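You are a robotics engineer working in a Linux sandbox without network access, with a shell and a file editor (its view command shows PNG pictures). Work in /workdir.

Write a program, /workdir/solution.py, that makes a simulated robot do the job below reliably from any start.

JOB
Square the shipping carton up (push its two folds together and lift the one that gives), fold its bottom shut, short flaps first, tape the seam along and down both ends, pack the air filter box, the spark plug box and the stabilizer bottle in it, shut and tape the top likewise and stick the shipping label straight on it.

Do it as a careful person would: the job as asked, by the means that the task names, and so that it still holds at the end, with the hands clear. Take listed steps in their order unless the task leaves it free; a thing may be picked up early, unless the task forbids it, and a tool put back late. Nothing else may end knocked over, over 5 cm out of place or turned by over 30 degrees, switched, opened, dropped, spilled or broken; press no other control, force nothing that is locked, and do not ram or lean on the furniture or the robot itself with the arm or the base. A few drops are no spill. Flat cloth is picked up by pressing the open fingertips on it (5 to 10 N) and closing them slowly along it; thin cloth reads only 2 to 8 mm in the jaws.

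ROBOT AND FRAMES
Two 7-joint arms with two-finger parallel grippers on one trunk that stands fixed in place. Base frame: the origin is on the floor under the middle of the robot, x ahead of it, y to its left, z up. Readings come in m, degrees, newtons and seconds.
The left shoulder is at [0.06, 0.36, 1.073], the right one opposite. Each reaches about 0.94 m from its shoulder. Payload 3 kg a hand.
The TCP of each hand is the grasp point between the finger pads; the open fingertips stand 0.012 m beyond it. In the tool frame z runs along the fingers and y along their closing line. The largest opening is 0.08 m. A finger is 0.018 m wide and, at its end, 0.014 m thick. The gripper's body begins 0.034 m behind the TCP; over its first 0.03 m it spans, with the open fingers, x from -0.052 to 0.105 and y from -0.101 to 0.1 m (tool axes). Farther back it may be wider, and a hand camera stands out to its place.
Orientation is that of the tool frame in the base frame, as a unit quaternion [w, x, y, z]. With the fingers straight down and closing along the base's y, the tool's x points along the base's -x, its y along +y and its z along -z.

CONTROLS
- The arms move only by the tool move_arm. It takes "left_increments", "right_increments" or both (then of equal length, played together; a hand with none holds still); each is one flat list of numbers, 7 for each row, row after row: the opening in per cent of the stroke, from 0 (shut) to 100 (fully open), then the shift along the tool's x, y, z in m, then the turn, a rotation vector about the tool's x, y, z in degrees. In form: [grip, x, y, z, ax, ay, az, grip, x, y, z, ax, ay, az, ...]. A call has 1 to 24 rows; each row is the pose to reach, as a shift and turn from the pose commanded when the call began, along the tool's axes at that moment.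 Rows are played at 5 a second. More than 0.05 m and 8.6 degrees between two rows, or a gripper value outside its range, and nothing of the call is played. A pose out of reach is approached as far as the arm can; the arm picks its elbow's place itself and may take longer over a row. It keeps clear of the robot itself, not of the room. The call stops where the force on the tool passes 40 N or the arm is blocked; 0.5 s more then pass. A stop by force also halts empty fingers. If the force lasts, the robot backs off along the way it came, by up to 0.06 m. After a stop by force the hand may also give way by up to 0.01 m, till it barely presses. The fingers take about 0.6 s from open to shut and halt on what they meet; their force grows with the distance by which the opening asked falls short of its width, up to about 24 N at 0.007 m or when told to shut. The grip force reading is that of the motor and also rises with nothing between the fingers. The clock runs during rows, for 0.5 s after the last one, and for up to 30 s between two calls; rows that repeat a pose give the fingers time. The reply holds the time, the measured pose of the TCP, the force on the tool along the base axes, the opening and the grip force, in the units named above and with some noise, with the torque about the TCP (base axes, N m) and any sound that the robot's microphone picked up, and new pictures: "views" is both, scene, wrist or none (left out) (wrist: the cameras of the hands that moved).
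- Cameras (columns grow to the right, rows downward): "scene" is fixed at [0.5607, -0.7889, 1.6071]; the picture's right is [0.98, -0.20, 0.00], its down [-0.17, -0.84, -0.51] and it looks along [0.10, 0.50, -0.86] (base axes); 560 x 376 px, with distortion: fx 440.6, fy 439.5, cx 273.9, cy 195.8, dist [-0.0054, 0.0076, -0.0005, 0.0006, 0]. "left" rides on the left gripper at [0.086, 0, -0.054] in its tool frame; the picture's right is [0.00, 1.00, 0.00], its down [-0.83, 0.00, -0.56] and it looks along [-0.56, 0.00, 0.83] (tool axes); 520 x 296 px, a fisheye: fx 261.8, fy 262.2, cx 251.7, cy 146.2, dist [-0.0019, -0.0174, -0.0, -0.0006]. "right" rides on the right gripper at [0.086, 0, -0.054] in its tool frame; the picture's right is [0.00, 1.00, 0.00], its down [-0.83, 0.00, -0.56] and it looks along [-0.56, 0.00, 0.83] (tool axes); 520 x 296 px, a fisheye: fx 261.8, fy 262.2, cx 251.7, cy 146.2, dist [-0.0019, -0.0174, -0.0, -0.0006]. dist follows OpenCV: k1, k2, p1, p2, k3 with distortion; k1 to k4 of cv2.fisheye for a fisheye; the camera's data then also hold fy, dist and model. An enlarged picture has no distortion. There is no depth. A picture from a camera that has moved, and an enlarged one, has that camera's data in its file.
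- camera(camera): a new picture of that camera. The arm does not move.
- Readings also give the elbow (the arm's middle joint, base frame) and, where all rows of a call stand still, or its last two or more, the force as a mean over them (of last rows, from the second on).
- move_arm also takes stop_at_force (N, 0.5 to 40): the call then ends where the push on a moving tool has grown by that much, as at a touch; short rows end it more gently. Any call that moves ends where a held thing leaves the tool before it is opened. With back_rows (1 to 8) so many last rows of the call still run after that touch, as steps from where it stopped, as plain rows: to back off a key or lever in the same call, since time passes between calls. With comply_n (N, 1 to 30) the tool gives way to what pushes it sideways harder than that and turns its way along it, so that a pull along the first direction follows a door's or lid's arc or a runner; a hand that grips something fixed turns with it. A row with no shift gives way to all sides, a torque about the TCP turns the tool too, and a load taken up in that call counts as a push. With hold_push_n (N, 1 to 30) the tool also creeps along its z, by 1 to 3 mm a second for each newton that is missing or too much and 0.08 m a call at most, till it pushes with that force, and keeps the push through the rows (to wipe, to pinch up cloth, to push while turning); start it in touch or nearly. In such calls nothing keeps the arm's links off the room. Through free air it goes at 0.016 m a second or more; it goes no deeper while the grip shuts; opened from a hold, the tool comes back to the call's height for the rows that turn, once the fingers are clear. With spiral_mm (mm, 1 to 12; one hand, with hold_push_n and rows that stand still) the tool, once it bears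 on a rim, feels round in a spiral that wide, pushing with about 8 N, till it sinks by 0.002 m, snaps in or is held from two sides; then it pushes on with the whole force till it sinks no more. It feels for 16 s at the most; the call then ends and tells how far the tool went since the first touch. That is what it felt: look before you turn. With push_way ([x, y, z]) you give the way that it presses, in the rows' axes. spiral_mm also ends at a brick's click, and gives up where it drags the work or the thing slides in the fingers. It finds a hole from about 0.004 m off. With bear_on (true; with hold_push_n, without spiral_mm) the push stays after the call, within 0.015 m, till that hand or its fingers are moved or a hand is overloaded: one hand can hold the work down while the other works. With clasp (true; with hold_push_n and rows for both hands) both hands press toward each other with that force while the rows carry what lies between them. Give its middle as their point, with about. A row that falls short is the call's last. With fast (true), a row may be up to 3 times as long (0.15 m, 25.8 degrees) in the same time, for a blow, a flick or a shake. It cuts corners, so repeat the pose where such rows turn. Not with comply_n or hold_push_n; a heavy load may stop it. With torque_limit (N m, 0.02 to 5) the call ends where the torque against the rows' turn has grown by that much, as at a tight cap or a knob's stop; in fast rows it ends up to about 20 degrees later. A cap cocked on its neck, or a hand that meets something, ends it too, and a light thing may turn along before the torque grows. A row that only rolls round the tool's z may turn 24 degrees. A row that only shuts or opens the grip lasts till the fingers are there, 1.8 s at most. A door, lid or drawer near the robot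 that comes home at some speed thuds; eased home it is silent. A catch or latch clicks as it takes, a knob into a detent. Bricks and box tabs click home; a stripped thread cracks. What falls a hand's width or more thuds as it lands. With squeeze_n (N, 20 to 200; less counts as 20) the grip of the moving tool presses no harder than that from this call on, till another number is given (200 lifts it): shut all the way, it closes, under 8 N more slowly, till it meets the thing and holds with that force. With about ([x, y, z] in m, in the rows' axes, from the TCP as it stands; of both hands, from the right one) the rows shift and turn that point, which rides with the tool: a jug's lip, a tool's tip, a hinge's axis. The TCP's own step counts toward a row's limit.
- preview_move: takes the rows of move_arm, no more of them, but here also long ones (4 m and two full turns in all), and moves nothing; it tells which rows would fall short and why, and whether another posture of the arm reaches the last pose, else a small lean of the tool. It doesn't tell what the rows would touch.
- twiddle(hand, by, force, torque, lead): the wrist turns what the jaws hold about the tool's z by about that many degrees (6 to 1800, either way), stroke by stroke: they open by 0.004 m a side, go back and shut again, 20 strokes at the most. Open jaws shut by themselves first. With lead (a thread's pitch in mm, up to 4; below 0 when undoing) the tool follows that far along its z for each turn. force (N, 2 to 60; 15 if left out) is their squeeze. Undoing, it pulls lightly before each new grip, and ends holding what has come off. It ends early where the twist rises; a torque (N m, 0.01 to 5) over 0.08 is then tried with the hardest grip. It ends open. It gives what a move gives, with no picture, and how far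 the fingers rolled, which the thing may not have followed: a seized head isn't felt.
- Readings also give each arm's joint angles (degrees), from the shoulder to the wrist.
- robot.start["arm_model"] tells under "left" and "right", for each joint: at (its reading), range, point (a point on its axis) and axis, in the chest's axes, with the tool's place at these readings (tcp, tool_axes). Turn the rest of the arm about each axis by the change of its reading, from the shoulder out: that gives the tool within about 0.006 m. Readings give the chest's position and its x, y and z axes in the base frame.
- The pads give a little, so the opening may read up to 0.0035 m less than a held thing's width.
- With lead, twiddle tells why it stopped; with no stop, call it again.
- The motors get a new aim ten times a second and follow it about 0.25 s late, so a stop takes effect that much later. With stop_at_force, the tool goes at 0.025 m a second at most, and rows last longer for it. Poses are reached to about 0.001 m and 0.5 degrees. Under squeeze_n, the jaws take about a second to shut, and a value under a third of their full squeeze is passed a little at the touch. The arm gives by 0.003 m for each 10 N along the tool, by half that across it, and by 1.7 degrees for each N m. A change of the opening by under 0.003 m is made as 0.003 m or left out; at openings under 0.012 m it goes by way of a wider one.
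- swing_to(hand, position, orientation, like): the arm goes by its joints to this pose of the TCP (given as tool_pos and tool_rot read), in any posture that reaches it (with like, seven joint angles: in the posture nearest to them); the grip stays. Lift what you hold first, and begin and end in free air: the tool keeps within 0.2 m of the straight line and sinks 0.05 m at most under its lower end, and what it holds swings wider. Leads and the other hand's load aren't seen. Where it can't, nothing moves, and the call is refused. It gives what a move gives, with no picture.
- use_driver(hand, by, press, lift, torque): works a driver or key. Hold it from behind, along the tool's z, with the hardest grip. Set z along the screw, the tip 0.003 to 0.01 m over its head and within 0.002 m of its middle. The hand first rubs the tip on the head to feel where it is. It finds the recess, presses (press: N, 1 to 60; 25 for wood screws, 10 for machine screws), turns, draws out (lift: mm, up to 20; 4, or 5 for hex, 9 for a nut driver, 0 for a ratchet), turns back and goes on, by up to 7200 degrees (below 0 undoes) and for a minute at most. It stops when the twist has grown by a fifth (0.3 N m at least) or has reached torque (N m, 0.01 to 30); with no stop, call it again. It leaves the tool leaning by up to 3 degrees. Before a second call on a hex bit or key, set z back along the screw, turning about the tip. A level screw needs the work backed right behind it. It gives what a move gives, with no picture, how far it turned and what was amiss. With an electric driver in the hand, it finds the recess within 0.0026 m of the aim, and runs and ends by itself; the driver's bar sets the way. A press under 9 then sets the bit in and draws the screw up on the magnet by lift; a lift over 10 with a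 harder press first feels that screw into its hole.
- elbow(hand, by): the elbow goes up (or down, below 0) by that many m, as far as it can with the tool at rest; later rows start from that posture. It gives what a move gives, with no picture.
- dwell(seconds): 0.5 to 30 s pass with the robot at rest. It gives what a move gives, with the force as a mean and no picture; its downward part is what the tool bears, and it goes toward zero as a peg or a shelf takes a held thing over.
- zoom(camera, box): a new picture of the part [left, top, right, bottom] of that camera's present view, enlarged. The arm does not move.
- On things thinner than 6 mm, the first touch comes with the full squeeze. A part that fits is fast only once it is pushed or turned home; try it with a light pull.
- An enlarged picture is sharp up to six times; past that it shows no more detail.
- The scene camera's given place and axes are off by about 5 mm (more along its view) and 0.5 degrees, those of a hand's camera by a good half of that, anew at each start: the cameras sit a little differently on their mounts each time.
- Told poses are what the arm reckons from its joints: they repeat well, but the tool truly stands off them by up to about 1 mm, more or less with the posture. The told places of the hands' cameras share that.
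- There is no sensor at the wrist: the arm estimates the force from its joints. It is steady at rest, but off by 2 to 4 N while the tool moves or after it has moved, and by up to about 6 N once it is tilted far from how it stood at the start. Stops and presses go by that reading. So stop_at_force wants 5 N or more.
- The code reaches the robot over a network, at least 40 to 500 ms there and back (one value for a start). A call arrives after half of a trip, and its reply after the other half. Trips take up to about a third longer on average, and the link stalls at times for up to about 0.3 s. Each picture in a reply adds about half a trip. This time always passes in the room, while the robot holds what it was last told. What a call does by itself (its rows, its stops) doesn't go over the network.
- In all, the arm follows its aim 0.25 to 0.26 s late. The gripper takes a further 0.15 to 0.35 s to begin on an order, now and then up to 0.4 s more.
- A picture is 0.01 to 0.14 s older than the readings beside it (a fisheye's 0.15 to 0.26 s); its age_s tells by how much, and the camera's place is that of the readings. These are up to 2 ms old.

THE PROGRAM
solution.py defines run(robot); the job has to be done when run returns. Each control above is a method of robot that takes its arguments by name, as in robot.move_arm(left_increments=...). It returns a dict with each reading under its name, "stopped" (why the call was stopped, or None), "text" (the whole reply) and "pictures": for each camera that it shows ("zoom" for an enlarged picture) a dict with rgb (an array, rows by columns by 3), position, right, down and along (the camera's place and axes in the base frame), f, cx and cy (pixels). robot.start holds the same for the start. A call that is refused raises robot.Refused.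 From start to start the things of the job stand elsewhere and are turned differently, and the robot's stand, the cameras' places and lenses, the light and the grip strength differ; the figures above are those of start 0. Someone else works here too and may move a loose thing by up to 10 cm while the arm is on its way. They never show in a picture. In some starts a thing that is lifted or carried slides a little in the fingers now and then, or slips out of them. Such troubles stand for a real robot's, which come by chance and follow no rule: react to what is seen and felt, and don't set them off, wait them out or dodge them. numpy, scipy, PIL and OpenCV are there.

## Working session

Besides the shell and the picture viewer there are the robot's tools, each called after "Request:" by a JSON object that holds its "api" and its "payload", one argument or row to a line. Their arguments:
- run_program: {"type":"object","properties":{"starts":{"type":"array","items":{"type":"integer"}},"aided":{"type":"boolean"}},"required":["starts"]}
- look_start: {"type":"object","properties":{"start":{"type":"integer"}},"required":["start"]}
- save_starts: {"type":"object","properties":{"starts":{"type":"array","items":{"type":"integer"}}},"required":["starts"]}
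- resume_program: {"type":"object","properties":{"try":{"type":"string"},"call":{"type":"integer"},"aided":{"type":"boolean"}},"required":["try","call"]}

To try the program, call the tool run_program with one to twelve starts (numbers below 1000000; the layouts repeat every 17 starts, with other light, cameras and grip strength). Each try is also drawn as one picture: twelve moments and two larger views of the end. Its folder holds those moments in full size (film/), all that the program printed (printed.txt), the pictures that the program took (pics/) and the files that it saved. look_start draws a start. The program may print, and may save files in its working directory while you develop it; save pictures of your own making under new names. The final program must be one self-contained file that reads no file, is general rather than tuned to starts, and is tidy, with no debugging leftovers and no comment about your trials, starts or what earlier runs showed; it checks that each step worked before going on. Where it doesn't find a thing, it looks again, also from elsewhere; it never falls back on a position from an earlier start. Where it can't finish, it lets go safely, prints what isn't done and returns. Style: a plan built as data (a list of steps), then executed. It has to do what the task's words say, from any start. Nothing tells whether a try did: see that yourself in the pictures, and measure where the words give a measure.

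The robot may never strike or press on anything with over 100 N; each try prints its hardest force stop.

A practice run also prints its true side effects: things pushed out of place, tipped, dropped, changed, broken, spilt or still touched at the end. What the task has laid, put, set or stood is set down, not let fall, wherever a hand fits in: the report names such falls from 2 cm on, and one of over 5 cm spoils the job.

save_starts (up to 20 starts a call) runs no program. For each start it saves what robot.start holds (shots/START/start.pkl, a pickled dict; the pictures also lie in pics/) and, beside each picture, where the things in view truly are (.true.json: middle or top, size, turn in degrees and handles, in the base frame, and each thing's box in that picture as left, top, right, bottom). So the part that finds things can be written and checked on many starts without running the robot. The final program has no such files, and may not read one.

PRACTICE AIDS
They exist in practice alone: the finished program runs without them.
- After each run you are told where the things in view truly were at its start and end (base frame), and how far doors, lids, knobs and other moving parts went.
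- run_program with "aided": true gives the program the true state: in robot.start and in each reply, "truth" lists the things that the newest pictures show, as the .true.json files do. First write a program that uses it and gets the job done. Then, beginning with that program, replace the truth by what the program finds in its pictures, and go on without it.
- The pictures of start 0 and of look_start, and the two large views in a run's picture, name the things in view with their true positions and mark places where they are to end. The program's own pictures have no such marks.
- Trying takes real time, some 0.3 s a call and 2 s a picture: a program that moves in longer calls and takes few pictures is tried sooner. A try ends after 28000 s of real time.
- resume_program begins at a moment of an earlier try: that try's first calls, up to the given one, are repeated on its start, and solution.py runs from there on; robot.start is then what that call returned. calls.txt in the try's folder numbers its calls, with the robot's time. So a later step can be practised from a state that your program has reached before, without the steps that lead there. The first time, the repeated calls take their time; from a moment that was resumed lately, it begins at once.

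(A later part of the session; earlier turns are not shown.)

Request:
{"api": "resume_program", "payload": {
  "try": "075_start0",
  "call": 129,
  "aided": true
}}

```text
start 0: the program ran to its end; ended at 709 s after 186 calls; force stops 0; side effects: none; picture: runs/080_start0/film.png
truly, at the start (base frame, m): shipping carton middle [0.63, -0.319, 0.742], turned -74.0 degrees; air filter box middle [0.607, -0.07, 0.756], turned -45.0 degrees; shipping carton inside top [0.587, -0.332, 0.818], turned -74.0 degrees; spark plug box middle [0.814, -0.211, 0.753], turned -126.0 degrees; stabilizer bottle middle [0.684, 0.096, 0.779], turned -14.0 degrees; shipping label middle [0.725, -0.084, 0.815], turned -94.0 degrees; shipping carton back bottom flap middle [0.586, -0.488, 0.751], turned to 0.0 degrees (shut 90.0, open 0.0); shipping carton front bottom flap middle [0.544, -0.344, 0.742], turned to 0.0 degrees (shut 90.0, open 0.0); shipping carton left bottom flap middle [0.538, -0.309, 0.748], turned to 0.0 degrees (shut 90.0, open 0.0); label feeder middle [0.751, -0.086, 0.777], turned -94.0 degrees; shipping carton back wall middle [0.671, -0.463, 0.751], turned to 178.0 degrees (shut 90.0, open 0.0); shipping carton left wall middle [0.62, -0.286, 0.748], turned to 2.0 degrees (shut 90.0, open 0.0); shipping carton back top flap middle [0.757, -0.439, 0.751], turned to 0.0 degrees (shut 90.0, open 0.0); shipping carton front top flap middle [0.715, -0.295, 0.742], turned to 0.0 degrees (shut 90.0, open 0.0); shipping carton left top flap middle [0.702, -0.262, 0.748], turned to 0.0 degrees (shut 90.0, open 0.0)
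truly, at the end (base frame, m): shipping carton middle [0.656, -0.384, 0.866], turned 0.0 degrees; air filter box middle [0.612, 0.2, 0.756], turned 0.0 degrees; spark plug box middle [0.587, 0.075, 0.753], turned -124.0 degrees; stabilizer bottle middle [0.684, 0.096, 0.779], turned -14.0 degrees; shipping label middle [0.725, -0.084, 0.815], turned -94.0 degrees; shipping carton back bottom flap middle [0.657, -0.257, 0.944], turned to 44.9 degrees (shut 90.0, open 0.0); shipping carton front bottom flap middle [0.656, -0.357, 0.944], turned to 46.0 degrees (shut 90.0, open 0.0); shipping carton left bottom flap middle [0.583, -0.307, 0.915], turned to 86.9 degrees (shut 90.0, open 0.0); shipping carton back wall middle [0.657, -0.23, 0.866], turned to 90.4 degrees (shut 90.0, open 0.0); shipping carton left wall middle [0.545, -0.307, 0.866], turned to 89.6 degrees (shut 90.0, open 0.0); shipping carton right bottom flap middle [0.73, -0.307, 0.915], turned to 86.8 degrees (shut 90.0, open 0.0); shipping carton front top flap middle [0.656, -0.384, 0.778], turned to 0.5 degrees (shut 90.0, open 0.0); shipping carton back top flap middle [0.657, -0.231, 0.778], turned to 1.2 degrees (shut 90.0, open 0.0); shipping carton left top flap middle [0.545, -0.307, 0.782], turned to 0.0 degrees (shut 90.0, open 0.0); label feeder middle [0.751, -0.086, 0.777], turned -94.0 degrees
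truly, parts that move: shipping carton back bottom flap turns from 90 (shut) to 0 (open) degrees: 0 at the start, 0 to 77.9 on the way, 44.9 at the end; shipping carton front bottom flap turns from 90 (shut) to 0 (open) degrees: 0 at the start, -0.9 to 79.6 on the way, 46 at the end; shipping carton left bottom flap turns from 90 (shut) to 0 (open) degrees: 0 at the start, 0 to 140.1 on the way, 86.9 at the end; shipping carton back wall turns from 90 (shut) to 0 (open) degrees: 178 at the start, 45.5 to 178 on the way, 90.4 at the end; shipping carton left wall turns from 90 (shut) to 0 (open) degrees: 2 at the start, 2 to 134.5 on the way, 89.6 at the end; shipping carton back top flap turns from 90 (shut) to 0 (open) degrees: 0 at the start, 0 to 1.2 on the way, 1.2 at the end; shipping carton front top flap turns from 90 (shut) to 0 (open) degrees: 0 at the start, 0 to 0.9 on the way, 0.5 at the end; shipping carton left top flap turns from 90 (shut) to 0 (open) degrees: 0 at the start, 0 to 0 on the way, 0 at the end
```

```bash
cd /workdir; grep -v "look \[" runs/080_start0/log.txt | cut -c1-170
```

```text
[129 374s] == drop at 0.25
[129 374s]    take right tape gun
[131 378s]    confirm True 1.46 moved[0.6 0.9 0. ] tape gun c[ 0.7579 -0.6912  0.769 ] yaw14 ERR[1.9 1.8 0. ] tyaw13.0 tilt0
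[135 385s]    taken gap 22.0 23.5
[136 388s]    let go at [ 0.7387 -0.6284  0.9263]
[137 390s]    recover
[146 412s]    swing right [-24. -12.   0. 119.  13.  72. -87.] -> [-25. -12.   1. 119.  13.  72. -87.]
[149 412s]    END
[149 412s] == drop at 0.45
[149 412s]    take right tape gun
[151 417s]    confirm False 0.21 moved[0. 0. 0.] tape gun c[ 0.7579 -0.6912  0.769 ] yaw14 ERR[-13.1 -63.2   0. ] tyaw11.0 tilt0
[151 417s]    TROUBLE the tape gun is not where it was
[151 417s]    recover
[157 427s]    take right tape gun
[159 432s]    confirm False 0.21 moved[0. 0. 0.] tape gun c[ 0.7579 -0.6912  0.769 ] yaw14 ERR[-13.1 -63.2   0. ] tyaw11.0 tilt0
[159 432s]    TROUBLE the tape gun is not where it was
[159 432s]    recover
[165 442s]    take right tape gun
[167 447s]    confirm False 0.21 moved[0. 0. 0.] tape gun c[ 0.7579 -0.6912  0.769 ] yaw14 ERR[-13.1 -63.2   0. ] tyaw11.0 tilt0
[167 447s]    TROUBLE the tape gun is not where it was
[167 447s]    recover
[173 456s]    take right tape gun
[175 461s]    confirm False 0.22 moved[0. 0. 0.] tape gun c[ 0.7579 -0.6912  0.769 ] yaw14 ERR[-13.1 -63.2   0. ] tyaw11.0 tilt0
[175 461s]    TROUBLE the tape gun is not where it was
[175 461s]    recover
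[182 471s]    END
[182 471s] == drop at 0.6
[182 471s]    take right tape gun
[184 476s]    confirm False 0.22 moved[0. 0. 0.] tape gun c[ 0.7579 -0.6912  0.769 ] yaw14 ERR[-13.1 -63.2   0. ] tyaw11.0 tilt0
[184 476s]    TROUBLE the tape gun is not where it was
[184 476s]    recover
[190 486s]    take right tape gun
[192 491s]    confirm False 0.21 moved[0. 0. 0.] tape gun c[ 0.7579 -0.6912  0.769 ] yaw14 ERR[-13.1 -63.2   0. ] tyaw11.0 tilt0
[192 491s]    TROUBLE the tape gun is not where it was
[192 491s]    recover
[198 501s]    take right tape gun
[200 506s]    confirm False 0.22 moved[0. 0. 0.] tape gun c[ 0.7579 -0.6912  0.769 ] yaw14 ERR[-13.1 -63.2   0. ] tyaw11.0 tilt0
[200 506s]    TROUBLE the tape gun is not where it was
[200 506s]    recover
[206 516s]    take right tape gun
[208 520s]    confirm False 0.20 moved[0. 0. 0.] tape gun c[ 0.7579 -0.6912  0.769 ] yaw14 ERR[-13.1 -63.2   0. ] tyaw11.0 tilt0
[208 520s]    TROUBLE the tape gun is not where it was
[208 520s]    recover
[216 531s]    END
[216 531s] == drop at 0.35
[216 531s]    take right tape gun
[218 536s]    confirm False 0.22 moved[0. 0. 0.] tape gun c[ 0.7579 -0.6912  0.769 ] yaw14 ERR[-13.1 -63.2   0. ] tyaw11.0 tilt0
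[218 536s]    TROUBLE the tape gun is not where it was
[218 536s]    recover
[224 546s]    take right tape gun
[226 551s]    confirm False 0.23 moved[0. 0. 0.] tape gun c[ 0.7579 -0.6912  0.769 ] yaw14 ERR[-13.1 -63.2   0. ] tyaw11.0 tilt0
[226 551s]    TROUBLE the tape gun is not where it was
[226 551s]    recover
[232 561s]    take right tape gun
[234 566s]    confirm False 0.23 moved[0. 0. 0.] tape gun c[ 0.7579 -0.6912  0.769 ] yaw14 ERR[-13.1 -63.2   0. ] tyaw11.0 tilt0
[234 566s]    TROUBLE the tape gun is not where it was
[234 566s]    recover
[240 575s]    take right tape gun
[242 580s]    confirm False 0.21 moved[0. 0. 0.] tape gun c[ 0.7579 -0.6912  0.769 ] yaw14 ERR[-13.1 -63.2   0. ] tyaw11.0 tilt0
[242 580s]    TROUBLE the tape gun is not where it was
[242 580s]    recover
[249 590s]    END
[249 590s] == drop at 0.8
[249 590s]    take right tape gun
[251 595s]    confirm False 0.22 moved[0. 0. 0.] tape gun c[ 0.7579 -0.6912  0.769 ] yaw14 ERR[-13.1 -63.2   0. ] tyaw11.0 tilt0
[251 595s]    TROUBLE the tape gun is not where it was
[251 595s]    recover
[257 605s]    take right tape gun
[259 610s]    confirm False 0.22 moved[0. 0. 0.] tape gun c[ 0.7579 -0.6912  0.769 ] yaw14 ERR[-13.1 -63.2   0. ] tyaw11.0 tilt0
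[259 610s]    TROUBLE the tape gun is not where it was
[259 610s]    recover
[265 619s]    take right tape gun
[267 624s]    confirm False 0.22 moved[0. 0. 0.] tape gun c[ 0.7579 -0.6912  0.769 ] yaw14 ERR[-13.1 -63.2   0. ] tyaw11.0 tilt0
[267 624s]    TROUBLE the tape gun is not where it was
[267 624s]    recover
[273 634s]    take right tape gun
[275 639s]    confirm False 0.23 moved[0. 0. 0.] tape gun c[ 0.7579 -0.6912  0.769 ] yaw14 ERR[-13.1 -63.2   0. ] tyaw11.0 tilt0
[275 639s]    TROUBLE the tape gun is not where it was
[275 639s]    recover
[282 648s]    END
[282 648s] == drop at 0.95
[282 648s]    take right tape gun
[284 654s]    confirm False 0.21 moved[0. 0. 0.] tape gun c[ 0.7579 -0.6912  0.769 ] yaw14 ERR[-13.1 -63.2   0. ] tyaw11.0 tilt0
[284 654s]    TROUBLE the tape gun is not where it was
[284 654s]    recover
[290 664s]    take right tape gun
[292 668s]    confirm False 0.22 moved[0. 0. 0.] tape gun c[ 0.7579 -0.6912  0.769 ] yaw14 ERR[-13.1 -63.2   0. ] tyaw11.0 tilt0
[292 668s]    TROUBLE the tape gun is not where it was
[292 668s]    recover
[298 678s]    take right tape gun
[300 683s]    confirm False 0.23 moved[0. 0. 0.] tape gun c[ 0.7579 -0.6912  0.769 ] yaw14 ERR[-13.1 -63.2   0. ] tyaw11.0 tilt0
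[300 683s]    TROUBLE the tape gun is not where it was
[300 683s]    recover
[306 693s]    take right tape gun
[308 698s]    confirm False 0.22 moved[0. 0. 0.] tape gun c[ 0.7579 -0.6912  0.769 ] yaw14 ERR[-13.1 -63.2   0. ] tyaw11.0 tilt0
[308 698s]    TROUBLE the tape gun is not where it was
[308 698s]    recover
[315 708s]    END
```

```bash
cd /workdir && ls && wc -l src/*
```

```text
bak
build.py
dev
mk.py
old
pics
runs
shots
solution.py
src
start0
v
   150 src/a_base.py
   365 src/c_arm.py
    89 src/d_carton.py
   265 src/f_sight.py
   155 src/g_things.py
   314 src/h_moves.py
    93 src/i_places.py
   170 src/j_bench.py
   567 src/k_job.py
  2168 total
```

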